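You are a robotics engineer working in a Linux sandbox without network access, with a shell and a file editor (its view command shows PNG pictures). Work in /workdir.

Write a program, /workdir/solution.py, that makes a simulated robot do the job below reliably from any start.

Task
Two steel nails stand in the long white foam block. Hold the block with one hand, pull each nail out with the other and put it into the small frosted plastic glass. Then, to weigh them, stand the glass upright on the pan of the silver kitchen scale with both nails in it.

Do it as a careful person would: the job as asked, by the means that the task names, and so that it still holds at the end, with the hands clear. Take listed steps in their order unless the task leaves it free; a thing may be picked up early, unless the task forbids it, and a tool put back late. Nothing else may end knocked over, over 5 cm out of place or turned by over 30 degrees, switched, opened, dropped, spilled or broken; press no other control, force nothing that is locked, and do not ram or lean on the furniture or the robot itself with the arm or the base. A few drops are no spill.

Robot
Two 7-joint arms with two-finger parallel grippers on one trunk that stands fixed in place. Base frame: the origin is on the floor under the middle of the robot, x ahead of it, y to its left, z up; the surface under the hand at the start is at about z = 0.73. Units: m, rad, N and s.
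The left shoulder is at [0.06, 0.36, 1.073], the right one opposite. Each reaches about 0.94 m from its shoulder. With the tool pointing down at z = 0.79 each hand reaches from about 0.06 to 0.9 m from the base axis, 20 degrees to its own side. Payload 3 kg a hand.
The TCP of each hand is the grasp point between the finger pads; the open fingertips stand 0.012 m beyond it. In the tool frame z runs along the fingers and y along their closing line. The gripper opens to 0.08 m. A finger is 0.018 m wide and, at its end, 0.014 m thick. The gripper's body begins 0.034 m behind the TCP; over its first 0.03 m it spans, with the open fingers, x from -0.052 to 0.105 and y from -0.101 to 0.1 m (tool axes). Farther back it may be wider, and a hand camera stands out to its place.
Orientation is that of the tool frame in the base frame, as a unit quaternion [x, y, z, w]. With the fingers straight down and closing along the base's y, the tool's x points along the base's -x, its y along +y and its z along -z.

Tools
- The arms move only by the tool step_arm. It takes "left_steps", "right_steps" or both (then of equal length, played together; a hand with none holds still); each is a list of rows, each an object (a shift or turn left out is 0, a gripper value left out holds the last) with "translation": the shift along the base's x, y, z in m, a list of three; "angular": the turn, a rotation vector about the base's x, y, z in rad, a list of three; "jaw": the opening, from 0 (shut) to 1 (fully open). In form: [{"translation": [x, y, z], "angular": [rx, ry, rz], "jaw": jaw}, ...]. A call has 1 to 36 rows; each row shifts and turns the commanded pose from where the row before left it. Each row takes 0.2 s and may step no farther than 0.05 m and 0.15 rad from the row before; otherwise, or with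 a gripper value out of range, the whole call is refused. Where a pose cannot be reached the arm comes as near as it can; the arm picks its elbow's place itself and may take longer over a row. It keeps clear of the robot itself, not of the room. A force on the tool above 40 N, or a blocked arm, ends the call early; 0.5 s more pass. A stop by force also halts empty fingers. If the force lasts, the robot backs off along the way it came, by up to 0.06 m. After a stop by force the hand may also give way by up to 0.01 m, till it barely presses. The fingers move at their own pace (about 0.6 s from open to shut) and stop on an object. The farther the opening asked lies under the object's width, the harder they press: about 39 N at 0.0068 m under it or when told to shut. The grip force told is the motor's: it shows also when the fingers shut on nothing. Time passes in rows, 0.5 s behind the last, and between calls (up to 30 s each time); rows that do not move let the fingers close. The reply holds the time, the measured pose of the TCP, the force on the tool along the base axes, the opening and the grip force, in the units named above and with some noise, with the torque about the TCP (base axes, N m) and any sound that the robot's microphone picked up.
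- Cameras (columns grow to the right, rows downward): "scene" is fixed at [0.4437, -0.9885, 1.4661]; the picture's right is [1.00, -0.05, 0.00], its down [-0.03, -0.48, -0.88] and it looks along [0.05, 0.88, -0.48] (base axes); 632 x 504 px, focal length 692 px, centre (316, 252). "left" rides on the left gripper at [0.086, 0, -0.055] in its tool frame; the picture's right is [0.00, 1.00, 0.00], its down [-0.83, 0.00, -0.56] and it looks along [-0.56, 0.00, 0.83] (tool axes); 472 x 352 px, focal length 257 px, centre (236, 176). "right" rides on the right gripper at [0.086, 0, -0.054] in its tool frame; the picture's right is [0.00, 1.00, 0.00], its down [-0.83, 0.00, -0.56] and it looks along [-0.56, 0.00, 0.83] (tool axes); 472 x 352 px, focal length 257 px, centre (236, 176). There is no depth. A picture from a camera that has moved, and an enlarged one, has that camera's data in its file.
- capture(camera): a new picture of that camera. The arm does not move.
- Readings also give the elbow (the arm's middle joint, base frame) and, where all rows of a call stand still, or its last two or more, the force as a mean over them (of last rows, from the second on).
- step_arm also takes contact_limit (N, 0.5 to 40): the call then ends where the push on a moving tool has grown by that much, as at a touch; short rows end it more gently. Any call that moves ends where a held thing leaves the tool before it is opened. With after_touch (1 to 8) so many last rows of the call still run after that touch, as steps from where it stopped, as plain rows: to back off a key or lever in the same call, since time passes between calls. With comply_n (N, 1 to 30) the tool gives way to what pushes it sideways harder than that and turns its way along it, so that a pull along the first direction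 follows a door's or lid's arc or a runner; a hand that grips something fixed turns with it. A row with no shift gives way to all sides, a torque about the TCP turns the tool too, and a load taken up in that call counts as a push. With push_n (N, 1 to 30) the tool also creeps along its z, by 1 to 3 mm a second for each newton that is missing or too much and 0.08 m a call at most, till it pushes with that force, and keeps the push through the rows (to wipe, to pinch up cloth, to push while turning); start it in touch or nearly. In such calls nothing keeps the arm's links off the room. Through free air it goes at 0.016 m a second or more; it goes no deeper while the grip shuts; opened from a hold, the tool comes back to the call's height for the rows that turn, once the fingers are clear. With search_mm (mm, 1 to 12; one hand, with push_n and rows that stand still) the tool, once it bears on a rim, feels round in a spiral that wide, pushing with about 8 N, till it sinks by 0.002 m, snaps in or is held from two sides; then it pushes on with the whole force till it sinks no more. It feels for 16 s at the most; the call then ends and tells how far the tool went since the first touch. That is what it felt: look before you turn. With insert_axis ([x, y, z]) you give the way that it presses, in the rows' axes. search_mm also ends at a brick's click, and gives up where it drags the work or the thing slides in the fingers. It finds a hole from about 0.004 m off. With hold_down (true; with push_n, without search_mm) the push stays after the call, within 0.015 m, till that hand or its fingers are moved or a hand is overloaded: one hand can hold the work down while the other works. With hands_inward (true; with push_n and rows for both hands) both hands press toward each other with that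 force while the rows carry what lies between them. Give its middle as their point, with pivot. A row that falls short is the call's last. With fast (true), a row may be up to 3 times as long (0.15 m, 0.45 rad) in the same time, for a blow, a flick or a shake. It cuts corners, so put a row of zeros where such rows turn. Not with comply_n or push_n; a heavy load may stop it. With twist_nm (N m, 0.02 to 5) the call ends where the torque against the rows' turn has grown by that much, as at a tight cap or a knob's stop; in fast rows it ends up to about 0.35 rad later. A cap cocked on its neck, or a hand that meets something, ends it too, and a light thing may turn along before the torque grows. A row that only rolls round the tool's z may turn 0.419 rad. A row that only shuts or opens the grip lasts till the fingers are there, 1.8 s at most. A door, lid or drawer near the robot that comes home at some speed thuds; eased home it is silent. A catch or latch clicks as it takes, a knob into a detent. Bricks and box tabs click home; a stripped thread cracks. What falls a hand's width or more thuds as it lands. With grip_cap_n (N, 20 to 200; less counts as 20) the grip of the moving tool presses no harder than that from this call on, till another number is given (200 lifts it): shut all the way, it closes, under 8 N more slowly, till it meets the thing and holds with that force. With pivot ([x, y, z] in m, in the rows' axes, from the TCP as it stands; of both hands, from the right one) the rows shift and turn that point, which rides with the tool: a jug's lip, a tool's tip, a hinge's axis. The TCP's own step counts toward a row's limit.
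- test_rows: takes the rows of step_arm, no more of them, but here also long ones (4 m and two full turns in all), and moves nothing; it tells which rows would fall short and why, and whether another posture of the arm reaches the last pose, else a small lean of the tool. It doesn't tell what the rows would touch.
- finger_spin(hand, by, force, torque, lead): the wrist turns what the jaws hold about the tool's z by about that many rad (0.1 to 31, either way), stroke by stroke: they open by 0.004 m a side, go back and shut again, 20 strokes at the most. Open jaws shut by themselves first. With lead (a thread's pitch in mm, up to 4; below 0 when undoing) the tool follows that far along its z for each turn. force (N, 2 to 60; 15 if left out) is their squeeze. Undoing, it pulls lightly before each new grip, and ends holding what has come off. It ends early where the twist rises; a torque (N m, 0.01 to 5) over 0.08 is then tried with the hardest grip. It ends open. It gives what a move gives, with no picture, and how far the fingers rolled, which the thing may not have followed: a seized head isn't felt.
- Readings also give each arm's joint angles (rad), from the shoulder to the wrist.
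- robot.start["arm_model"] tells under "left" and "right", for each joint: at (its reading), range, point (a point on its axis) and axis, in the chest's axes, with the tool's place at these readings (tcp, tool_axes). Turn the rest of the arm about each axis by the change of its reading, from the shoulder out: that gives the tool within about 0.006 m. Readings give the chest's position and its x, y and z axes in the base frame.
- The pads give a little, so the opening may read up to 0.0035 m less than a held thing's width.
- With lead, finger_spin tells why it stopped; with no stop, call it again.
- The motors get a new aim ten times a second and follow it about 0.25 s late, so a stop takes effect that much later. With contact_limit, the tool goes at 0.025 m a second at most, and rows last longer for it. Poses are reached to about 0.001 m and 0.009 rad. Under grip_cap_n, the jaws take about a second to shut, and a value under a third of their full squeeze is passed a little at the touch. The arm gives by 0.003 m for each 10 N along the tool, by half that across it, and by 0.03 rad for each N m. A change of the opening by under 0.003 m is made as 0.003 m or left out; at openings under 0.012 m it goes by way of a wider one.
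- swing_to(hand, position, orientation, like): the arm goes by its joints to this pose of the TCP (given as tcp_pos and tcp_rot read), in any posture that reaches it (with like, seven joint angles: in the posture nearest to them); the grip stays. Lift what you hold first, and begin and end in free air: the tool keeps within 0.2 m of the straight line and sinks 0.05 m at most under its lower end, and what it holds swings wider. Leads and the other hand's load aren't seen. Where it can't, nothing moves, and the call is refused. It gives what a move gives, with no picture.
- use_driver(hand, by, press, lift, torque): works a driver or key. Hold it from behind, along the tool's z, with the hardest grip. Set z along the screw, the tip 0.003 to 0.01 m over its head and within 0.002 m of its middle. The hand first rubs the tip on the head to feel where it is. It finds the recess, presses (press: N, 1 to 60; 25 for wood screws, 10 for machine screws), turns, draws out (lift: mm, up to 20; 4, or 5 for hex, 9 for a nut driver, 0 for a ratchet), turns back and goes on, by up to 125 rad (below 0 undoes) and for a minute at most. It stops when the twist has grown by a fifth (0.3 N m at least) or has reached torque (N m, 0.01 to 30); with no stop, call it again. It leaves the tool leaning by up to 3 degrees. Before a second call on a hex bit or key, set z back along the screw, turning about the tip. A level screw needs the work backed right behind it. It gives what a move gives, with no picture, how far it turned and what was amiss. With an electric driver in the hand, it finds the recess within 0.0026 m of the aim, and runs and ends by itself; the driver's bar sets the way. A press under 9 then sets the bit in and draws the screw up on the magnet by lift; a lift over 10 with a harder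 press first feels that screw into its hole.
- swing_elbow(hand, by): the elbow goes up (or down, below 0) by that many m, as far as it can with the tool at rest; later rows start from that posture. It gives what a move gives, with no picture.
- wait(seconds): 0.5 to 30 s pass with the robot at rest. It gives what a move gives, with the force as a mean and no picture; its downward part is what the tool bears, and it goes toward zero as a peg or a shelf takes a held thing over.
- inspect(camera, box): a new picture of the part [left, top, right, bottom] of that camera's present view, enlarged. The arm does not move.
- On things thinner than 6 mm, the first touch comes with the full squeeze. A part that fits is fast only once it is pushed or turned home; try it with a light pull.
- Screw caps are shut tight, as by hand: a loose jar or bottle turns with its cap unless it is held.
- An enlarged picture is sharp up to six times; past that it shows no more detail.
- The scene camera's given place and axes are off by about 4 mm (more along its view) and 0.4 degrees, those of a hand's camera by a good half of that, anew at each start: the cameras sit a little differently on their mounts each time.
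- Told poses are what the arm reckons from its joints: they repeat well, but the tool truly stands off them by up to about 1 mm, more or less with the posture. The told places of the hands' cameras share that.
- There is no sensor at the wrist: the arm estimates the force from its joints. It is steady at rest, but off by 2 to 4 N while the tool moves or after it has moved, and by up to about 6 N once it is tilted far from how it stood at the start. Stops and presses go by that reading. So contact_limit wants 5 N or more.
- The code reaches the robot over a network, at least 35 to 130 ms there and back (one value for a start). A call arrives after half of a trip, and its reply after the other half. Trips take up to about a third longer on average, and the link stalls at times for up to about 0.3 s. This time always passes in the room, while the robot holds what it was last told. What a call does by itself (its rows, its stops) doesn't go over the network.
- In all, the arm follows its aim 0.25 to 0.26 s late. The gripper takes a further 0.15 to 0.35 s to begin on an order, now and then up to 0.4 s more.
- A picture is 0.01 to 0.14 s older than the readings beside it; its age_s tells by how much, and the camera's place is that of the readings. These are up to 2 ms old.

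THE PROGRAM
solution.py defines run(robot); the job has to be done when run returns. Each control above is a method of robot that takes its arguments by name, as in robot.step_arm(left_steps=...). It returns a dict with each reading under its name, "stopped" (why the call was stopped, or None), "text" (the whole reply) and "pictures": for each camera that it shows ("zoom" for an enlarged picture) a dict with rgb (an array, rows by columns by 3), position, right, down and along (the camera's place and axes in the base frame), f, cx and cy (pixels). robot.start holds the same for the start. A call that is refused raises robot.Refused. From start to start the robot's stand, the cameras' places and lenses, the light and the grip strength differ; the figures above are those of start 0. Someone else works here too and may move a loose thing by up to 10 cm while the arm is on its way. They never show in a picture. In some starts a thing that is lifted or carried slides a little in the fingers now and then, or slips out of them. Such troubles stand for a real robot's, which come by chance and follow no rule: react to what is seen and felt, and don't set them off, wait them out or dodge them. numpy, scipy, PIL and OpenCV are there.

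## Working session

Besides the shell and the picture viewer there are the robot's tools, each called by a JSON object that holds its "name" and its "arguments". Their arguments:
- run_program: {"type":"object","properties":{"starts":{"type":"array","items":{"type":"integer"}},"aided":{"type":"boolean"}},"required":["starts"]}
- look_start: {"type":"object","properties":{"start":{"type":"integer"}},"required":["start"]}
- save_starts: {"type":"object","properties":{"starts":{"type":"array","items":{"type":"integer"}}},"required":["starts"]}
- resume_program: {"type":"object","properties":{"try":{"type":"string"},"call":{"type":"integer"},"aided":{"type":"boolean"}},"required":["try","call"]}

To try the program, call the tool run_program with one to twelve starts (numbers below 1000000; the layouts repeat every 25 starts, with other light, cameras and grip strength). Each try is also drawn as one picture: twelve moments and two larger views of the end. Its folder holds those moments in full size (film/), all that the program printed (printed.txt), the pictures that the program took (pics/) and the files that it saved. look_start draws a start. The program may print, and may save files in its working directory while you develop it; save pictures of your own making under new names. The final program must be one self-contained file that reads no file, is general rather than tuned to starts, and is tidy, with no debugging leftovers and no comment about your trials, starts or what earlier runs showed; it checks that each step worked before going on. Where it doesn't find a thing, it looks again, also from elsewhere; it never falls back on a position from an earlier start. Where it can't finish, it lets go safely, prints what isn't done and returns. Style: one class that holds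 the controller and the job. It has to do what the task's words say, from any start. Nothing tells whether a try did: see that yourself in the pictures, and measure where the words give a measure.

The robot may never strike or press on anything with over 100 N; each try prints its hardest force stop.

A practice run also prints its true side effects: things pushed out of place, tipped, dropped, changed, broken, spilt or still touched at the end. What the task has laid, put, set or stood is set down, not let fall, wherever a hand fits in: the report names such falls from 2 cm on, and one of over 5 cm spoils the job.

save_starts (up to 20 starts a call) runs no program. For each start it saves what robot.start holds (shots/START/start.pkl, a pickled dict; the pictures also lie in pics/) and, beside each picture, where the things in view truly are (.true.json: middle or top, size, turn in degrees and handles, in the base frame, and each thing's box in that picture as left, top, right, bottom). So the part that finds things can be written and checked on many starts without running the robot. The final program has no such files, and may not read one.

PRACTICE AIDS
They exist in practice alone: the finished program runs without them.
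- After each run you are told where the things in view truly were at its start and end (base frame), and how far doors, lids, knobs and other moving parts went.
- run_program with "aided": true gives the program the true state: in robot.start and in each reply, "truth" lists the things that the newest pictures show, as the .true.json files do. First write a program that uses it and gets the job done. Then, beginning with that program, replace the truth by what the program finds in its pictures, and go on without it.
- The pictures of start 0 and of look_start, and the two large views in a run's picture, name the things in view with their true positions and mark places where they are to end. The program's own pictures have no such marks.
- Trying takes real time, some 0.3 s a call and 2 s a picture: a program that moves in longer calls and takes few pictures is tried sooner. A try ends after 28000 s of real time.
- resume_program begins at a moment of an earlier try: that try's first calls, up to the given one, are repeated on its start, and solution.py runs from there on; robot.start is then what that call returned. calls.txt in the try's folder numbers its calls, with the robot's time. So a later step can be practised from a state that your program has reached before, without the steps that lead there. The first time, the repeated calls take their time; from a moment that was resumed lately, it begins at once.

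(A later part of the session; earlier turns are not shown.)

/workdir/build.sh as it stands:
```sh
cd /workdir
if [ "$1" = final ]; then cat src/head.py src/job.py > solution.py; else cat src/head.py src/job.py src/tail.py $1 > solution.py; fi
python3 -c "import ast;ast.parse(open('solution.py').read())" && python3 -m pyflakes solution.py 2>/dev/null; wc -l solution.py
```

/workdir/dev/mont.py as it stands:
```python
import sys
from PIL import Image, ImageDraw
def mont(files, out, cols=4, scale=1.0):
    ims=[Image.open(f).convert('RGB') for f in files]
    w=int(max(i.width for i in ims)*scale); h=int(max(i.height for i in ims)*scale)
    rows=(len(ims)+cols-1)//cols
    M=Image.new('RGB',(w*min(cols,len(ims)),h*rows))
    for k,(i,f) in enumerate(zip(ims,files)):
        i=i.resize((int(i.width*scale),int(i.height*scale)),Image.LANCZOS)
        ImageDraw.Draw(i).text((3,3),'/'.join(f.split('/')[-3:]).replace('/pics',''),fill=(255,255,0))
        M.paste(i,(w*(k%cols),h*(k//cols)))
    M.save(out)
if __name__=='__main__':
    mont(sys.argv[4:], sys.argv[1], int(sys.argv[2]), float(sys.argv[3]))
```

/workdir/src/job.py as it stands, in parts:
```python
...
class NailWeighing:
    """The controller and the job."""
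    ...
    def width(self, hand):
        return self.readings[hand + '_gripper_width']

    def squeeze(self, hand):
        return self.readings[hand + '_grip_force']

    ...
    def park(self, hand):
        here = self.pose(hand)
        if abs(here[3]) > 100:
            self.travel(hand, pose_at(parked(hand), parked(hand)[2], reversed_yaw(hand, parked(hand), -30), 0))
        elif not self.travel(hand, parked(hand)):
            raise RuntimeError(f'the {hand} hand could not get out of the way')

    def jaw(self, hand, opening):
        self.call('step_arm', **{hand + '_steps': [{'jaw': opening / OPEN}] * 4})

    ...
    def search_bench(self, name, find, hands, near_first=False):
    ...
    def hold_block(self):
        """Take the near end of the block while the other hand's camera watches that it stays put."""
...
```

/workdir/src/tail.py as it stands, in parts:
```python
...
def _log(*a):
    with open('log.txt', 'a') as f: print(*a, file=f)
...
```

```bash
cd /workdir; cat > dev/odd.sh <<'EOF'
for d in /workdir/runs/$1*; do echo "== $(basename $d) blocks: $(grep find_block $d/log.txt | sed 's/.*find_block//' | head -6 | tr -d '\n' | cut -c1-170)"; grep -E "FALSE|None|left the tool|thud|Trace|Error|force on|blocked" $d/log.txt | grep -v "set_down" | grep -v "0.798 .* 0.003$" | grep -v "hold_block>jaw" | cut -c1-${2:-150} | sort | uniq -c; echo "   gaps $(grep gap_between $d/log.txt | awk '{printf "%s ",$2}') scores $(grep glass_nail_scores $d/log.txt | sed -E 's/.*\[//; s/([0-9]\.[0-9]{2})[0-9]+/\1/g' | tr -d ' ' | tr '\n' ' ') pan $(grep find_pan $d/log.txt | sed 's/.*find_pan//' | tr -d '\n ')"; done
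EOF
sh dev/odd.sh 017; head -22 runs/017_start19/log.txt | cut -c1-130
```

```text
== 017_start14 blocks:  [0.7496, 0.1509, -0.2494] [0.7504, 0.152, 0.3893] [0.7498, 0.1518, 0.1944] [0.7505, 0.1532, -0.0399]
   gaps 0.0189 0.0096  scores 1.0,0.09,0.09] 1.0,1.0,0.08] 1.0,1.0,0.25]  pan [0.4085,0.0673][0.4089,0.0675][0.4093,0.066][0.4093,0.0669]
== 017_start15 blocks:  [0.7495, 0.1005, -0.3896] [0.7502, 0.0991, 0.0237] [0.7499, 0.0997, 0.1354] [0.7515, 0.1016, -0.2014]
   gaps 0.032 0.0251  scores 1.0,0.11,0.10] 1.0,1.0,0.09] 1.0,1.0,0.29]  pan [0.4102,0.0195][0.4105,0.0203][0.4108,0.0187][0.411,0.0195]
== 017_start16 blocks:  [0.7488, 0.0466, 0.1726] [0.7513, 0.0522, -0.0637] [0.7504, 0.0515, 0.1155] [0.7497, 0.0512, 0.1284]
   gaps 0.0341 0.0376  scores 1.0,0.15,0.13] 1.0,1.0,0.13] 1.0,1.0,0.23]  pan [0.4085,-0.0328][0.4087,-0.0326][0.4088,-0.0331][0.4088,-0.0314]
== 017_start17 blocks:  [0.7491, 0.1514, -0.3423] [0.75, 0.1493, -0.3919] [0.75, 0.1492, -0.4312] [0.7522, 0.1512, -0.6054]
   gaps 0.0196 0.0145  scores 1.0,0.10,0.10] 1.0,1.0,0.11] 1.0,1.0,0.33]  pan [0.4096,0.0722][0.4097,0.0724][0.41,0.0715][0.4103,0.0718]
== 017_start18 blocks:  [0.7467, 0.0494, -0.2583] [0.7486, 0.048, -0.2048] [0.7484, 0.0484, -0.2939] [0.7499, 0.0506, -0.2922]
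   gaps 0.033 0.0402  scores 1.0,0.12,0.11] 1.0,1.0,0.13] 1.0,1.0,0.20]  pan [0.4097,-0.0298][0.4098,-0.0308][0.4097,-0.0308][0.4097,-0.0298]
== 017_start19 blocks:  [0.7486, 0.152, 0.1493] [0.7497, 0.1508, 0.3148] [0.7495, 0.1506, 0.1984] [0.7503, 0.1515, 0.1325]
      1 26.7 r fill_glass>pull_nail>move [0.702 0.153 0.893] 219/-10 w 0.0448/0.0356 g 1.5/0.0 F [1.2, 0.2, 1.0] stopped in row 2 (left hand): the held thing 
   gaps 0.0191 0.0151  scores 1.0,0.10,0.09] 1.0,1.0,0.07] 1.0,1.0,0.24]  pan [0.4105,0.0726][0.4105,0.0732][0.411,0.0708][0.4109,0.0714]
== 017_start20 blocks:  [0.7472, 0.149, 0.0125] [0.7491, 0.1484, 0.6565] [0.7491, 0.1482, 0.4554] [0.7505, 0.1516, 0.4836]
   gaps 0.0172 0.0142  scores 1.0,0.09,0.08] 1.0,1.0,0.08] 1.0,1.0,0.21]  pan [0.4099,0.072][0.4103,0.0717][0.4106,0.0701][0.4104,0.0709]
== 017_start21 blocks:  [0.7471, 0.1476, -0.5311] [0.7494, 0.1482, 0.067] [0.7486, 0.1484, -0.132] [0.7487, 0.1498, -0.3494]
      1    FALSE glass_is_still_there right
      1 56.1 l pull_nail>loosen_nail>jaw [0.626 0.149 0.8  ] -0/38 w 0.0419/0.0026 g 3.4/33.4 F [0.1, -1.1, 0.0] stopped in row 4 (left hand): the held thing 
   gaps 0.0166 0.02 0.014  scores 1.0,0.11,0.09] 1.0,1.0,0.10] 1.0,1.0,0.23]  pan [0.4066,0.0699][0.4068,0.0699][0.4073,0.0681][0.4073,0.0688]
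== 017_start22 blocks:  [0.7499, 0.1519, -0.7711] [0.7501, 0.1509, -0.3178] [0.7503, 0.1513, -0.5395] [0.7507, 0.1515, -0.4898]
      1 34.4 r pull_nail>move_to_height>move [0.703 0.154 0.9  ] 219/-10 w 0.0445/0.0025 g 2.8/34.3 F [-0.4, -1.1, -2.5] stopped in row 4 (left hand): the hel
      1 42.6 r put_nail_in_glass>move_to_height>move [ 0.748 -0.     0.874] 207/-17 w 0.0445/0.0125 g 2.7/0.0 F [-0.9, -1.4, -1.1] stopped in row 4 (left hand
      1 47.2 r pull_nail>travel>move [0.748 0.051 0.904] 210/-34 w 0.0445/0.0357 g 1.8/0.1 F [-0.3, -1.9, 0.5] stopped in row 3 (left hand): the held thing le
      1 61.0 r fill_glass>put_nail_in_glass>jaw [0.753 0.003 0.811] 208/-28 w 0.0445/0.0125 g 1.9/0.1 F [0.3, -1.8, 0.5] stopped in row 1 (left hand): the hel
   gaps 0.0211 0.0153  scores 1.0,0.10,0.09] 1.0,1.0,0.09] 1.0,1.0,0.26]  pan [0.4087,0.0699][0.4086,0.0699][0.4091,0.0684][0.4094,0.0694]
== 017_start23 blocks:  [0.7493, 0.1493, -0.4925] [0.7498, 0.1497, 0.0425] [0.7496, 0.1497, -0.1633] [0.7497, 0.1501, -0.4973]
   gaps 0.0192 0.0144  scores 1.0,0.14,0.10] 1.0,1.0,0.10] 1.0,1.0,0.27]  pan [0.4089,0.0752][0.409,0.0749][0.4093,0.0737][0.4094,0.074]
== 017_start24 blocks:  [0.7496, 0.1495, -0.2447] [0.7492, 0.1487, -0.1701] [0.749, 0.1498, -0.3214] [0.7496, 0.1499, -0.523]
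      1 41.3 r put_nail_in_glass>move_to_height>move [ 0.749 -0.     0.862] 208/-17 w 0.0445/0.0125 g 2.0/0.2 F [-0.8, -1.1, 1.8] stopped in row 3 (left hand)
   gaps 0.02 0.0166  scores 1.0,0.15,0.12] 1.0,1.0,0.18] 1.0,1.0,0.24]  pan [0.4103,0.071][0.4106,0.0712][0.4111,0.0694][0.4112,0.0699]
== 017_start25 blocks:  [0.7497, 0.101, -0.2508] [0.7495, 0.0995, -0.4414] [0.7492, 0.1, -0.2168] [0.7488, 0.1002, -0.3001]
      1 60.0 l pull_nail>loosen_nail>jaw [0.626 0.102 0.8  ] -0/38 w 0.0344/0.0023 g 5.6/35.8 F [-0.5, -1.7, 0.8] stopped in row 4 (left hand): the held thing
   gaps 0.032 0.0266  scores 1.0,0.10,0.08] 1.0,1.0,0.09] 1.0,1.0,0.20]  pan [0.4095,0.0213][0.4099,0.0205][0.4101,0.0199][0.4102,0.0204]
1.3 l park>travel>move [0.499 0.341 1.03 ] -0/-0 w 0.0799/0.0799 g 0.1/0.0 F [-0.9, 0.2, -0.4]  
2.5 r first_sight>travel>move [ 0.608 -0.14   1.047] 10/-5 w 0.0799/0.0799 g 0.0/0.1 F [0.4, 0.9, 1.2]  
      pic 0 right search_bench>first_sight>look
         find_block [0.7486, 0.152, 0.1493]
      pic 1 right search_bench>first_sight>look
         find_glass [0.749, -0.0]
3.8 l park>travel>move [0.499 0.34  1.03 ] -0/-0 w 0.0799/0.0799 g 0.1/0.1 F [-0.3, -0.1, -0.3]  
6.4 r first_sight>travel>move [0.73  0.04  0.987] 80/10 w 0.0799/0.0799 g 0.0/0.0 F [0.6, -0.1, 2.6]  
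      pic 2 right watch_block>first_sight>look
         find_block [0.7497, 0.1508, 0.3148]
         find_standing_nails [[0.7944, 0.151], [0.7017, 0.1515]]
8.7 l hold_block>travel>move [0.556 0.15  0.931] 1/38 w 0.0799/0.0799 g 0.1/0.2 F [-1.2, 1.4, 1.0]  
9.8 l fill_glass>hold_block>move [0.591 0.149 0.841] 0/38 w 0.0799/0.0799 g 0.0/0.1 F [-0.5, 1.0, 1.7]  
      pic 3 right hold_block>block_is_still_there>look
         find_block [0.7495, 0.1506, 0.1984]
12.7 l fill_glass>hold_block>move [0.626 0.151 0.8  ] 0/38 w 0.0799/0.0799 g 0.0/0.0 F [-0.5, 1.0, 1.0]  
      pic 4 right hold_block>block_is_still_there>look
         find_block [0.7503, 0.1515, 0.1325]
14.7 l fill_glass>hold_block>jaw [0.626 0.151 0.8  ] 0/38 w 0.0559/0.0799 g 0.0/0.0 F [-1.1, 0.6, 0.1]  
16.4 l fill_glass>hold_block>jaw [0.626 0.151 0.8  ] 0/38 w 0.051/0.0799 g 0.1/0.1 F [-1.1, 0.4, 0.3]  
17.6 l fill_glass>hold_block>jaw [0.626 0.151 0.8  ] 0/38 w 0.047/0.0799 g 1.0/0.1 F [-0.9, 0.6, 0.7] stopped in row 4 (left hand)
19.3 l fill_glass>hold_block>jaw [0.626 0.151 0.8  ] 0/38 w 0.0448/0.0799 g 1.9/0.0 F [-1.2, 0.8, 0.6]  
```

```bash
cd /workdir; ls runs/017_start19/film runs/017_start20/film runs/017_start22/film | tr '\n' ' '; tail -42 runs/017_start19/log.txt | grep -v "pic " | cut -c1-150; python3 dev/mont.py view/m.png 4 0.7 $(ls runs/017_start19/film/* | tail -6| head -4) $(ls runs/017_start20/film/* | tail -6|head -4) $(ls runs/017_start22/film/* | tail -6|head -4)
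```

```text
runs/017_start19/film: 00_0s.png 01_6s.png 02_19s.png 03_25s.png 04_36s.png 05_42s.png 06_54s.png 07_60s.png 08_72s.png 09_77s.png 10_90s.png 11_93s.png  runs/017_start20/film: 00_0s.png 01_11s.png 02_18s.png 03_33s.png 04_39s.png 05_51s.png 06_56s.png 07_68s.png 08_76s.png 09_88s.png 10_94s.png 11_102s.png  runs/017_start22/film: 00_0s.png 01_7s.png 02_19s.png 03_25s.png 04_37s.png 05_43s.png 06_55s.png 07_60s.png 08_74s.png 09_80s.png 10_95s.png 11_98s.png          find_glass [0.751, -0.0005]
         find_glass [0.7515, -0.0015]
         glass_nail_scores [1.0, 1.0, 0.07900000363588333]
62.3 l fill_glass>release_block>jaw [0.626 0.151 0.801] 0/38 w 0.0797/0.0797 g 0.0/0.1 F [-0.1, 0.6, 1.0]  
63.2 l fill_glass>release_block>move [0.576 0.151 0.861] 0/38 w 0.0797/0.0797 g 0.0/0.0 F [0.5, 0.7, 0.1]  
64.2 l travel>move_to_height>move [0.575 0.151 0.9  ] 0/38 w 0.0797/0.0797 g 0.0/0.0 F [0.6, -0.1, 0.5]  
66.6 l park>travel>move [0.5   0.339 1.031] -0/0 w 0.0797/0.0797 g 0.0/0.1 F [0.9, 0.6, 0.1]  
69.6 l first_sight>travel>move [0.407 0.286 1.043] -85/15 w 0.0797/0.0797 g 0.1/0.1 F [0.5, 0.4, 0.8]  
         find_pan [0.4105, 0.0726]
71.8 r take_glass>travel>move [ 0.751 -0.001  0.9  ] 182/-0 w 0.0797/0.0797 g 0.0/0.1 F [1.1, 0.2, 1.7]  
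         find_glass [0.751, -0.001]
72.9 r weigh>take_glass>move [ 0.752 -0.001  0.83 ] 183/-0 w 0.0797/0.0797 g 0.0/0.1 F [1.7, 0.7, 1.2]  
         find_glass [0.751, -0.0005]
75.5 r weigh>take_glass>move [ 0.751 -0.     0.784] 183/0 w 0.0797/0.0797 g 0.1/0.1 F [0.4, 1.2, 1.0]  
77.0 r weigh>take_glass>jaw [ 0.752 -0.     0.785] 182/0 w 0.0797/0.0597 g 0.1/0.1 F [0.5, 1.4, 3.6]  
78.8 r weigh>take_glass>jaw [ 0.751 -0.001  0.785] 182/0 w 0.0797/0.0556 g 0.1/6.8 F [1.1, 2.0, 3.5]  
         find_pan [0.4105, 0.0732]
80.1 r carry_glass>move_to_height>move [ 0.75 -0.    0.81] 182/0 w 0.0797/0.0562 g 0.0/0.2 F [-1.0, 0.9, 0.1]  
84.3 r weigh>carry_glass>move [0.41  0.073 0.814] 182/0 w 0.0797/0.0556 g 0.0/6.5 F [0.4, 0.1, -0.1]  
         find_pan [0.411, 0.0708]
86.4 r set_down>move_to_height>move [0.411 0.073 0.801] 182/0 w 0.0797/0.0554 g 0.1/6.7 F [0.1, 0.7, 0.7] stopped in row 6 (right hand): the force on 
   FALSE move right [  0.41    0.073   0.798 182.405   0.336] 0.003
88.2 r weigh>jaw [0.41  0.073 0.801] 182/0 w 0.0797/0.0799 g 0.0/0.1 F [0.1, 1.2, 0.7]  
89.9 r weigh>move_to_height>move [0.41  0.073 0.921] 182/0 w 0.0797/0.0799 g 0.1/0.0 F [-0.1, 1.6, 0.9]  
         find_glass [0.4105, 0.073]
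         find_pan [0.4109, 0.0714]
92.5 r count_nails_in_glass>travel>move [0.386 0.042 0.921] 231/-34 w 0.0797/0.0799 g 0.1/0.1 F [0.7, 2.5, 0.6]  
         find_glass [0.4105, 0.0735]
         find_glass [0.412, 0.0725]
         glass_nail_scores [1.0, 1.0, 0.24300000071525574]
```

View /workdir/view/m.png

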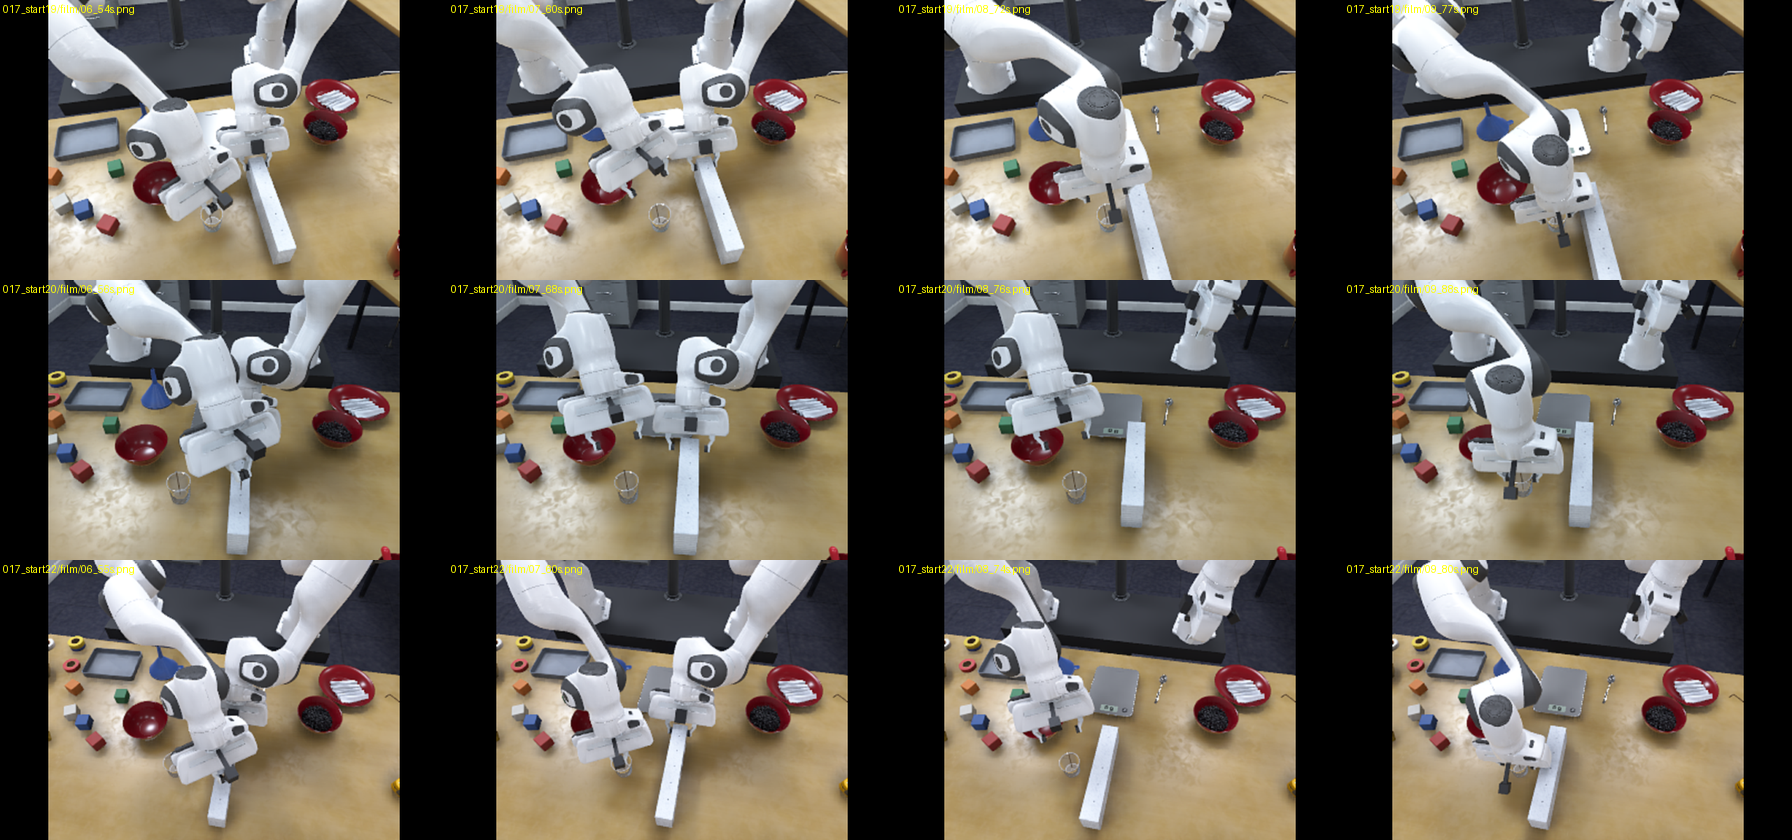

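```bash
cd /workdir; for s in 14 15 16 17 18 19 20 21 22 23 24 25; do echo "== $s"; grep -E "loosen_nail|pull_nail>move_to|hold_block>jaw.*heard" runs/017_start$s/log.txt | sed -E 's/ [a-z_>]+ \[ *[-0-9.]+ +[-0-9.]+ +/ z=/; s/\] [-0-9]+\/[-0-9]+//; s/stopped in row [0-9] \(left hand\)[^[]*/LEFT /; s/F \[[-0-9.]+, [-0-9.]+, /Fz /; s/\/0.00[0-9]+ g/ g/' | awk '{$1=""; printf "%s |", $0} END {print ""}' | sed "s/\['heard: //g; s/'\]//g"; done
```

```text
== 14
 r z=0.867 w 0.0437 g 2.8/39.9 Fz 0.2] pop | r z=0.9 w 0.0437 g 3.3/39.8 Fz -0.2] | r z=0.866 w 0.0437 g 2.9/40.2 Fz -0.4] | r z=0.862 w 0.0439 g 2.8/39.7 Fz 2.1] | l z=0.801 w 0.0413 g 4.9/40.1 Fz -0.8] | r z=0.865 w 0.041 g 5.1/40.0 Fz -0.5] pop | r z=0.9 w 0.0413 g 5.5/40.1 Fz -0.7] |
== 15
 r z=0.867 w 0.0454 g 2.9/21.1 Fz -0.6] pop | r z=0.9 w 0.0451 g 2.1/21.4 Fz 0.7] | r z=0.867 w 0.0454 g 2.3/20.5 Fz 0.3] pop | r z=0.9 w 0.0451 g 2.5/21.9 Fz -0.4] |
== 16
 r z=0.867 w 0.0454 g 2.1/23.5 Fz -0.3] pop | r z=0.9 w 0.0454 g 1.2/22.8 Fz -0.5] | r z=0.867 w 0.0454 g 1.5/22.8 Fz 0.7] pop | r z=0.9 w 0.0456 g 2.6/23.1 Fz 0.9] |
== 17
 r z=0.867 w 0.0437 g 2.4/44.0 Fz -2.3] pop | r z=0.9 w 0.0437 g 1.7/44.1 Fz 0.4] | r z=0.867 w 0.0437 g 2.2/44.3 Fz -0.5] pop | r z=0.899 w 0.0437 g 2.1/44.1 Fz 0.4] |
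== 18
 l z=0.801 w 0.0389/0.0801 g 8.5/0.1 Fz 2.6] LEFT pop, pop | r z=0.867 w 0.0454 g 2.1/19.5 Fz -3.2] pop | r z=0.9 w 0.0454 g 1.6/19.8 Fz -1.6] | r z=0.868 w 0.0451 g 1.8/19.6 Fz -3.5] pop | r z=0.9 w 0.0454 g 1.9/20.0 Fz -3.0] |
== 19
 r z=0.867 w 0.0448 g 2.0/22.9 Fz 0.7] pop | r z=0.9 w 0.0448 g 2.0/23.2 Fz 1.2] | r z=0.867 w 0.0448 g 1.6/23.3 Fz 0.8] pop | r z=0.9 w 0.0448 g 1.9/23.3 Fz 0.2] |
== 20
 r z=0.866 w 0.0443 g 2.3/32.8 Fz -1.3] pop | r z=0.901 w 0.0443 g 2.4/33.2 Fz -3.1] | r z=0.868 w 0.0442 g 1.9/32.6 Fz -2.3] pop | r z=0.899 w 0.0443 g 2.5/33.0 Fz -3.0] |
== 21
 r z=0.867 w 0.045 g 1.9/33.0 Fz -1.8] pop | r z=0.899 w 0.045 g 2.1/32.6 Fz -1.5] | r z=0.867 w 0.045 g 1.8/33.2 Fz -2.4] | r z=0.86 w 0.045 g 1.1/32.9 Fz 1.8] | l z=0.8 w 0.0419 g 3.4/33.4 Fz 0.0] LEFT | r z=0.868 w 0.0421 g 3.6/32.2 Fz -1.2] pop | r z=0.899 w 0.0419 g 3.4/32.7 Fz -1.4] |
== 22
 r z=0.868 w 0.0447 g 3.1/34.6 Fz -0.7] pop | r z=0.9 w 0.0445 g 2.8/34.3 Fz -2.5] LEFT | r z=0.9 w 0.0445 g 2.4/35.1 Fz -2.6] | r z=0.868 w 0.0445 g 1.9/34.4 Fz -1.4] pop | r z=0.899 w 0.0445 g 2.4/34.6 Fz -1.6] |
== 23
 r z=0.867 w 0.044 g 2.3/32.4 Fz -1.1] pop | r z=0.9 w 0.044 g 2.2/32.3 Fz -1.4] | r z=0.868 w 0.044 g 1.9/32.4 Fz -1.7] pop | r z=0.9 w 0.044 g 1.9/32.0 Fz -2.3] |
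== 24
 r z=0.868 w 0.0445 g 2.4/24.0 Fz -0.9] pop | r z=0.9 w 0.0445 g 2.1/23.6 Fz -0.2] | r z=0.867 w 0.0445 g 2.3/23.7 Fz 0.2] pop | r z=0.9 w 0.0445 g 2.0/23.6 Fz 0.0] |
== 25
 r z=0.868 w 0.0436 g 1.8/35.9 Fz -2.4] pop | r z=0.9 w 0.0436 g 1.8/36.4 Fz -0.4] | r z=0.866 w 0.0436 g 2.1/36.7 Fz -3.5] | r z=0.86 w 0.0436 g 1.8/35.8 Fz -0.6] | l z=0.8 w 0.0391 g 5.3/36.1 Fz 0.6] pop | r z=0.866 w 0.0391 g 4.9/36.1 Fz -1.1] | r z=0.86 w 0.0391 g 5.5/36.2 Fz -0.4] | l z=0.8 w 0.0344 g 5.6/35.8 Fz 0.8] LEFT | r z=0.9 w 0.0385 g 5.0/35.5 Fz -1.7] |
```

```bash
cd /workdir; for d in runs/017_* runs/016_*; do echo -n "$(basename $d) "; grep -E "hold_block>jaw" $d/log.txt | sed -E 's/^([0-9.]+).* w ([0-9.]+)\/.* g ([0-9.]+)\/[^]]*\]/\1 \2 \3/; s/stopped in row ([0-9]) \(left hand\)[^[]*/LEFT\1/' | tr '\n' '|'; echo; done;  for d in runs/015_*; do echo -n "$(basename $d) "; grep -E "left jaw 0.0[45]" $d/log.txt | sed -E 's/^([0-9.]+).* w ([0-9.]+)\/.* g ([0-9.]+)\/[^]]*\]/\1 \2 \3/; s/stopped in row ([0-9]) \(left hand\)[^[]*/LEFT\1/' | tr '\n' '|'; echo; done; grep -A3 "pop, pop" runs/017_start18/log.txt | cut -c1-220; cat dev/e7.py | tail -32
```

```text
017_start14 16.8 0.0559 0.0  |18.4 0.0509 0.1  |19.8 0.0461 2.0  |21.6 0.0437 2.7  |
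017_start15 15.8 0.0559 0.1  |17.6 0.051 0.1  |18.9 0.047 1.8 LEFT4|20.6 0.0451 2.1  |
017_start16 16.5 0.0559 0.0  |18.1 0.0509 0.0  |20.1 0.048 0.1  |21.8 0.0454 2.0  |
017_start17 14.9 0.0559 0.1  |16.7 0.051 0.0  |18.0 0.0462 1.0  |19.8 0.0437 2.4  |
017_start18 15.6 0.056 0.1  |17.2 0.051 0.0  |18.6 0.047 1.0 LEFT4|19.7 0.0389 8.5 LEFT3['heard: pop, pop']|
017_start19 14.7 0.0559 0.0  |16.4 0.051 0.1  |17.6 0.047 1.0 LEFT4|19.3 0.0448 1.9  |
017_start20 17.6 0.056 0.2  |19.2 0.051 0.2  |20.6 0.0466 1.1  |21.8 0.0443 2.3 LEFT3|
017_start21 15.0 0.0559 0.1  |16.9 0.051 0.0  |18.2 0.046 0.5  |20.4 0.045 1.4  |
017_start22 15.8 0.056 0.1  |17.6 0.051 0.1  |19.0 0.047 1.9  |20.5 0.0445 2.4 LEFT4|
017_start23 15.1 0.056 0.1  |16.9 0.051 0.0  |18.3 0.0463 1.5  |19.5 0.044 2.2 LEFT3|
017_start24 15.2 0.0562 0.1  |17.0 0.0511 0.2  |18.4 0.0476 3.2 LEFT4|19.9 0.0445 2.1 LEFT4|
017_start25 16.5 0.056 0.1  |18.3 0.0509 0.2  |19.7 0.0461 1.2  |22.2 0.0437 2.7  |
016_start13 15.4 0.056 0.0  |17.2 0.051 0.0  |18.6 0.0451 2.4  |19.9 0.0448 2.0  |
015_start1001 15.3 0.0561 0.0  |17.0 0.051 0.1  |18.4 0.0464 0.8  |19.7 0.0441 2.7 LEFT3|
015_start10012 15.4 0.056 0.1  |17.0 0.051 0.1  |18.4 0.0465 1.5  |19.7 0.0445 3.1 LEFT3|
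015_start2002 15.5 0.0561 0.0  |17.1 0.051 0.1  |18.5 0.0466 1.2  |19.7 0.0442 2.0 LEFT3|
015_start3003 13.4 0.0559 0.0  |15.0 0.0509 0.0  |16.4 0.0452 1.5  |18.7 0.0441 0.1  |
015_start4004 13.6 0.056 0.1  |15.3 0.051 0.0  |16.6 0.046 1.7  |18.2 0.0445 1.9  |
015_start5005 15.3 0.0559 0.1  |17.1 0.051 0.0  |18.4 0.0464 1.2  |19.6 0.0439 2.2 LEFT2|
015_start6006 13.2 0.056 0.0  |14.8 0.0511 0.1  |16.1 0.0465 1.0  |18.2 0.0444 1.4  |
015_start7007 14.3 0.0559 0.2  |15.9 0.0509 0.1  |17.3 0.0458 1.2  |19.1 0.0444 1.8  |
015_start8009 15.4 0.056 0.1  |17.1 0.0509 0.1  |18.5 0.0465 1.2  |19.5 0.0443 1.1 LEFT3|
015_start9010 14.8 0.0561 0.1  |16.7 0.051 0.2  |18.1 0.0464 1.1  |19.3 0.044 2.0 LEFT2|
19.7 l fill_glass>hold_block>jaw [0.625 0.048 0.801] -0/38 w 0.0389/0.0801 g 8.5/0.1 F [-1.3, 1.0, 2.6] stopped in row 3 (left hand): the held thing left the tool; the commanded p ['heard: pop, pop']
24.0 r pull_nail>travel>move [ 0.747 -0.101  0.949] 213/0 w 0.0451/0.0801 g 2.4/0.1 F [-0.1, -0.8, -0.7]  ['heard: snap, snap']
25.6 r pull_nail>travel>move [0.701 0.049 0.905] 212/-0 w 0.0451/0.0361 g 2.1/0.1 F [0.9, -1.1, -0.9]  
      pic 5 right fill_glass>pull_nail>look
import re
def short(c, h, way):
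    rows = c.rows(h, way, 0.05)[0]
    t = c.robot.test_rows(**{h+'_steps': rows[:36]})['text']
    if 'every row' in t: return ' ok '
    n = len(rows)
    idx = [int(v) for v in re.search(r'row ([0-9, ]+)', t[t.find(':'):]).group(1).replace(',', ' ').split()]
    why = 'A' if 'other arm' in t else ('J' if 'joint' in t else 'R')
    return f"{why}{n-idx[0]}{'e' if idx[-1]==n else '-'}{'P' if 'another posture of the arm reaches' in t else ' '}"
def run(robot):
    c = A(robot); H, P = 'left', 'right'
    b = np.array(c.known['polystyrene foam block']['centre'])
    c.go(P, [([0.70, -0.12, 0.97], (200, 0))])
    c.go(H, [([0.57, b[1], 0.93], (0, 35))], jaw=0.08)
    n = b + [-0.049, 0.003, 0]
    for off, z, hl in ((-0.11, 0.806, 35), (-0.124, 0.80, 35), (-0.124, 0.80, 40)):
        c.go(H, [([b[0]+off, b[1], z], (0, hl))], step=0.02)
        print('holder', off, z, hl)
        for yaw in (160, 180, 195, 205, 220, 235):
            out = []
            for lean in (0, 5, 10, 15, 20, 30):
                att = (yaw, -lean)
                out.append(short(c, P, [([n[0]+0.01, n[1]-0.10, 0.90], att), ([n[0], n[1], 0.90], att), ([n[0], n[1], 0.859], att)]))
            print(yaw, out)
    c.go(P, [([0.70, -0.12, 0.97], (90, 0))])
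    for yaw in (45, 60, 75, 90, 105, 120):
        out = []
        for lean in (0, 5, 10, 15, 20, 30):
            att = (yaw, lean)
            out.append(short(c, P, [([n[0]+0.01, n[1]-0.10, 0.90], att), ([n[0], n[1], 0.90], att), ([n[0], n[1], 0.859], att)]))
        print(yaw, out)
    robot.capture(camera='scene')
```

```bash
cd /workdir; cat > src/x1.py <<'EOF'

def run(robot):
    c = NailWeighing(robot)
    c.park('left'); c.block = c.search_bench('b', find_block, ('right','left')); c.glass = c.search_bench('g', find_glass, ('right','left'))
    c.hold_block()
    S = {'A': (56, 50.7, 47.6, 44.5), 'B': (56, 50.7, 44.5), 'C': (56, 48.6, 45.5), 'D': (56, 50.7, 47.6, 44.5, 41.4), 'E': (56, 44.5), 'G': (56, 50.7, 42.5), 'H': (56, 49.5, 46.4, 43.3), 'I': (56, 52, 46)}
    R = {k: [] for k in S}
    for rep in range(9):
        for k, seq in S.items():
            c.heard = ''; low = 99
            for w in seq:
                c.jaw('left', w/1000); low = min(low, c.width('left')*1000)
            fl = 0
            for _ in range(2):
                r = robot.step_arm(right_steps=[{'translation': [0, 0, 0.0003*(-1)**i]} for i in range(14)]); c.readings.update(r)
                fl += bool(r['stopped']); c.heard += ' '.join(l for l in r['text'].splitlines() if 'heard' in l)
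            R[k].append((round(low, 1), c.heard.count('pop'), fl, c.squeeze('left')))
    for k in R:
        a = np.array(R[k]); _log('RES', k, 'low', a[:, 0].tolist(), 'pops', int((a[:, 1] > 0).sum()), 'flicker', int(a[:, 2].sum()), 'force', a[:, 3].mean().round(1))
EOF
sh build.sh src/x1.py
```

```text
906 solution.py
```

{"name": "run_program", "arguments": {"starts": [18,25,22], "aided": true}}

```text
start 18: the program ran to its end; ended at 890 s after 404 calls; force stops 0; side effects: foam block is still touched; picture: runs/018_start18/film.png
truly, at the start (base frame, m): polystyrene foam block middle [0.75, 0.05, 0.776], turned -180.0 degrees; frosted plastic glass middle [0.75, -0.1, 0.763], turned 90.0 degrees; kitchen scale pan top [0.412, -0.03, 0.748], turned 90.0 degrees; wooden cube middle [0.52, -0.362, 0.75], turned 98.0 degrees; plastic bowl middle [0.62, -0.23, 0.761], turned 90.0 degrees; plastic bowl middle [0.506, 0.324, 0.761], turned 90.0 degrees; steel nail middle [0.701, 0.053, 0.835], turned -180.0 degrees; funnel middle [0.35, -0.25, 0.792], turned 110.0 degrees; wooden cube middle [0.645, -0.445, 0.75], turned 102.0 degrees; wooden cube middle [0.705, -0.375, 0.75], turned 60.0 degrees; steel nail middle [0.795, 0.052, 0.835], turned -180.0 degrees; wooden cube middle [0.615, -0.505, 0.75], turned 117.0 degrees; kitchen scale tare button middle [0.516, 0.025, 0.749], slid to -0.0 (shut 0.0, open 0.002); sorting tray middle [0.37, -0.46, 0.745], turned 93.0 degrees; teaspoon middle [0.39, 0.14, 0.737], turned 170.0 degrees; wooden cube middle [0.51, -0.552, 0.75], turned 68.0 degrees
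truly, at the end (base frame, m): polystyrene foam block middle [0.77, 0.049, 0.777], turned -180.0 degrees; frosted plastic glass middle [0.75, -0.1, 0.763], turned 90.0 degrees; steel nail middle [0.723, 0.051, 0.833], turned -157.0 degrees; kitchen scale tare button middle [0.516, 0.025, 0.749], slid to -0.0 (shut 0.0, open 0.002); steel nail middle [0.815, 0.05, 0.833], turned 179.0 degrees; kitchen scale middle [0.43, -0.03, 0.739], turned 90.0 degrees; plastic bowl middle [0.62, -0.23, 0.761], turned 90.0 degrees; teaspoon middle [0.39, 0.14, 0.737], turned 170.0 degrees; plastic bowl middle [0.506, 0.324, 0.761], turned 90.0 degrees; wooden cube middle [0.705, -0.375, 0.75], turned 60.0 degrees; funnel middle [0.35, -0.25, 0.792], turned 110.0 degrees; plastic spoon middle [0.932, 0.346, 0.785], turned 31.0 degrees; large plastic mug middle [0.949, 0.34, 0.773], turned -60.0 degrees
truly, parts that move: kitchen scale tare button slides from 0 (shut) to 2 (open) mm: -0 at the start, -0 to -0 on the way, -0 at the end; measuring tape hook slides from 0 (shut) to 45 (open) mm: -0 at the start, -0 to -0 on the way, -0 at the end

start 25: the program ran to its end; ended at 880 s after 404 calls; force stops 0; side effects: foam block is still touched; picture: runs/018_start25/film.png
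truly, at the start (base frame, m): polystyrene foam block middle [0.75, 0.1, 0.776], turned -180.0 degrees; frosted plastic glass middle [0.75, -0.05, 0.763], turned 90.0 degrees; kitchen scale pan top [0.412, 0.02, 0.748], turned 90.0 degrees; steel nail middle [0.701, 0.103, 0.835], turned -180.0 degrees; steel nail middle [0.795, 0.102, 0.835], turned -180.0 degrees; plastic bowl middle [0.62, -0.18, 0.761], turned 90.0 degrees; plastic bowl middle [0.506, 0.374, 0.761], turned 90.0 degrees; wooden cube middle [0.705, -0.325, 0.75], turned 60.0 degrees; wooden cube middle [0.52, -0.312, 0.75], turned 98.0 degrees; wooden cube middle [0.645, -0.395, 0.75], turned 102.0 degrees; kitchen scale tare button middle [0.516, 0.075, 0.749], slid to -0.0 (shut 0.0, open 0.002); wooden cube middle [0.615, -0.455, 0.75], turned 117.0 degrees; teaspoon middle [0.39, 0.19, 0.737], turned 170.0 degrees; plastic spoon middle [0.932, 0.396, 0.785], turned 31.0 degrees; funnel middle [0.35, -0.2, 0.792], turned 110.0 degrees; large plastic mug middle [0.949, 0.39, 0.773], turned -60.0 degrees
truly, at the end (base frame, m): polystyrene foam block middle [0.773, 0.099, 0.777], turned 180.0 degrees; frosted plastic glass middle [0.75, -0.05, 0.763], turned 90.0 degrees; steel nail middle [0.724, 0.102, 0.833], turned 178.0 degrees; steel nail middle [0.818, 0.1, 0.833], turned 179.0 degrees; kitchen scale middle [0.43, 0.02, 0.739], turned 90.0 degrees; plastic bowl middle [0.62, -0.18, 0.761], turned 90.0 degrees; plastic bowl middle [0.506, 0.374, 0.761], turned 90.0 degrees; wooden cube middle [0.705, -0.325, 0.75], turned 60.0 degrees; funnel middle [0.35, -0.2, 0.792], turned 110.0 degrees; plastic spoon middle [0.932, 0.396, 0.785], turned 31.0 degrees; wooden cube middle [0.52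, -0.312, 0.75], turned 98.0 degrees; large plastic mug middle [0.949, 0.39, 0.773], turned -60.0 degrees
truly, parts that move: kitchen scale tare button slides from 0 (shut) to 2 (open) mm: -0 at the start, -0 to -0 on the way, -0 at the end

start 22: the program ran to its end; ended at 900 s after 404 calls; force stops 0; side effects: foam block is still touched; picture: runs/018_start22/film.png
truly, at the start (base frame, m): polystyrene foam block middle [0.75, 0.15, 0.776], turned -180.0 degrees; frosted plastic glass middle [0.75, 0.0, 0.763], turned 90.0 degrees; kitchen scale pan top [0.412, 0.07, 0.748], turned 90.0 degrees; plastic bowl middle [0.62, -0.13, 0.761], turned 90.0 degrees; wooden cube middle [0.52, -0.262, 0.75], turned 98.0 degrees; wooden cube middle [0.705, -0.275, 0.75], turned 60.0 degrees; wooden cube middle [0.645, -0.345, 0.75], turned 102.0 degrees; plastic bowl middle [0.506, 0.424, 0.761], turned 90.0 degrees; wooden cube middle [0.615, -0.405, 0.75], turned 117.0 degrees; funnel middle [0.35, -0.15, 0.792], turned 110.0 degrees; steel nail middle [0.701, 0.153, 0.835], turned -180.0 degrees; wooden cube middle [0.51, -0.452, 0.75], turned 68.0 degrees; wooden cube middle [0.715, -0.46, 0.75], turned 131.0 degrees; crumpled tissue middle [0.357, 0.545, 0.747], its own corners [[0.381, 0.6, 0.752], [0.391, 0.606, 0.759], [0.292, 0.575, 0.739], [0.296, 0.576, 0.734]], 28% lying open; sorting tray middle [0.37, -0.36, 0.745], turned 93.0 degrees; deep plastic plate middle [0.338, 0.535, 0.746], turned 90.0 degrees
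truly, at the end (base frame, m): polystyrene foam block middle [0.768, 0.15, 0.776], turned 180.0 degrees; frosted plastic glass middle [0.75, 0.0, 0.763], turned 90.0 degrees; kitchen scale pan top [0.412, 0.07, 0.748], turned 90.0 degrees; steel nail middle [0.72, 0.154, 0.833], turned -177.0 degrees; steel nail middle [0.812, 0.152, 0.833], turned 178.0 degrees; kitchen scale middle [0.43, 0.07, 0.739], turned 90.0 degrees; plastic bowl middle [0.62, -0.13, 0.761], turned 90.0 degrees; plastic bowl middle [0.506, 0.424, 0.761], turned 90.0 degrees; wooden cube middle [0.705, -0.275, 0.75], turned 60.0 degrees; funnel middle [0.35, -0.15, 0.792], turned 110.0 degrees; plastic spoon middle [0.932, 0.446, 0.785], turned 31.0 degrees; wooden cube middle [0.52, -0.262, 0.75], turned 98.0 degrees; large plastic mug middle [0.949, 0.44, 0.773], turned -60.0 degrees
truly, parts that move: kitchen scale tare button slides from 0 (shut) to 2 (open) mm: -0 at the start, -0 to -0 on the way, -0 at the end
```

```bash
cd /workdir; grep -h RES runs/018_*/log.txt | sort -s -k2,2
```

```text
RES A low [38.9, 38.6, 41.2, 38.9, 44.2, 44.2, 44.2, 38.9, 44.2] pops 1 flicker 0 force 2.2
RES A low [44.2, 43.7, 43.7, 44.2, 38.7, 44.0, 45.0, 43.7, 44.2] pops 0 flicker 0 force 2.8
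RES A low [43.7, 42.8, 44.1, 43.4, 43.4, 43.6, 43.4, 43.6, 43.7] pops 0 flicker 0 force 2.8
RES B low [44.8, 45.1, 45.1, 38.9, 45.6, 44.8, 45.1, 44.8, 44.8] pops 0 flicker 0 force 2.2
RES B low [45.0, 43.7, 43.5, 44.7, 43.5, 42.5, 45.0, 44.5, 44.7] pops 0 flicker 0 force 2.9
RES B low [42.5, 43.0, 42.5, 42.1, 42.7, 43.2, 41.9, 42.8, 42.8] pops 0 flicker 0 force 2.5
RES C low [41.4, 39.5, 43.7, 46.2, 46.5, 44.8, 45.1, 45.4, 45.1] pops 0 flicker 1 force 2.0
RES C low [44.5, 43.2, 45.5, 44.7, 45.5, 45.2, 45.5, 45.5, 44.7] pops 1 flicker 0 force 2.7
RES C low [46.6, 43.6, 43.7, 38.0, 44.6, 43.6, 44.6, 46.8, 44.3] pops 0 flicker 2 force 2.3
RES D low [41.2, 42.0, 42.0, 36.7, 42.3, 41.2, 42.6, 42.0, 36.7] pops 3 flicker 0 force 3.2
RES D low [42.0, 42.0, 41.8, 41.5, 42.0, 37.5, 37.5, 42.0, 42.0] pops 1 flicker 0 force 4.2
RES D low [41.6, 34.9, 41.0, 34.9, 40.3, 38.2, 40.5, 43.9, 40.9] pops 1 flicker 0 force 3.8
RES E low [44.5, 45.4, 44.2, 45.9, 45.9, 45.4, 45.4, 45.1, 45.1] pops 0 flicker 0 force 2.2
RES E low [44.7, 44.7, 42.5, 45.0, 44.2, 45.0, 46.0, 45.0, 44.0] pops 0 flicker 1 force 2.5
RES E low [43.0, 42.5, 43.7, 43.9, 43.0, 43.4, 41.9, 43.0, 41.8] pops 0 flicker 0 force 2.7
RES G low [43.7, 43.7, 43.4, 43.7, 37.5, 43.4, 43.7, 43.1, 43.4] pops 0 flicker 0 force 2.6
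RES G low [36.0, 42.3, 43.0, 43.0, 43.0, 43.0, 36.2, 43.0, 43.0] pops 2 flicker 0 force 3.5
RES G low [40.1, 40.9, 35.5, 40.5, 40.3, 40.3, 41.2, 40.1, 40.9] pops 1 flicker 1 force 3.2
RES H low [38.1, 38.1, 44.5, 40.3, 38.1, 43.4, 43.4, 43.1, 38.1] pops 0 flicker 0 force 2.5
RES H low [43.5, 43.0, 43.5, 43.7, 43.5, 43.7, 37.2, 43.0, 43.2] pops 0 flicker 0 force 3.3
RES H low [42.8, 43.7, 36.2, 43.0, 42.5, 42.8, 42.3, 41.9, 36.7] pops 0 flicker 0 force 2.9
RES I low [40.0, 45.9, 46.8, 46.8, 47.3, 45.9, 45.6, 46.8, 40.0] pops 0 flicker 1 force 1.9
RES I low [38.7, 46.5, 46.0, 46.0, 46.2, 46.5, 46.5, 46.7, 45.2] pops 0 flicker 0 force 2.4
RES I low [45.4, 44.6, 46.3, 45.4, 44.8, 44.3, 44.6, 44.8, 44.3] pops 0 flicker 0 force 2.4
```

```bash
cd /workdir; sed -i "s/^    S = .*/    S = {'a': (56, 44.5), 'b': (56, 43), 'c': (56, 42), 'd': (56, 41), 'e': (66, 44), 'f': (66, 42.5), 'g': (66, 41)}/; s/range(9)/range(10)/; s/for _ in range(2):/for _ in range(1):/" src/x1.py; sh build.sh src/x1.py
```

```text
906 solution.py
```

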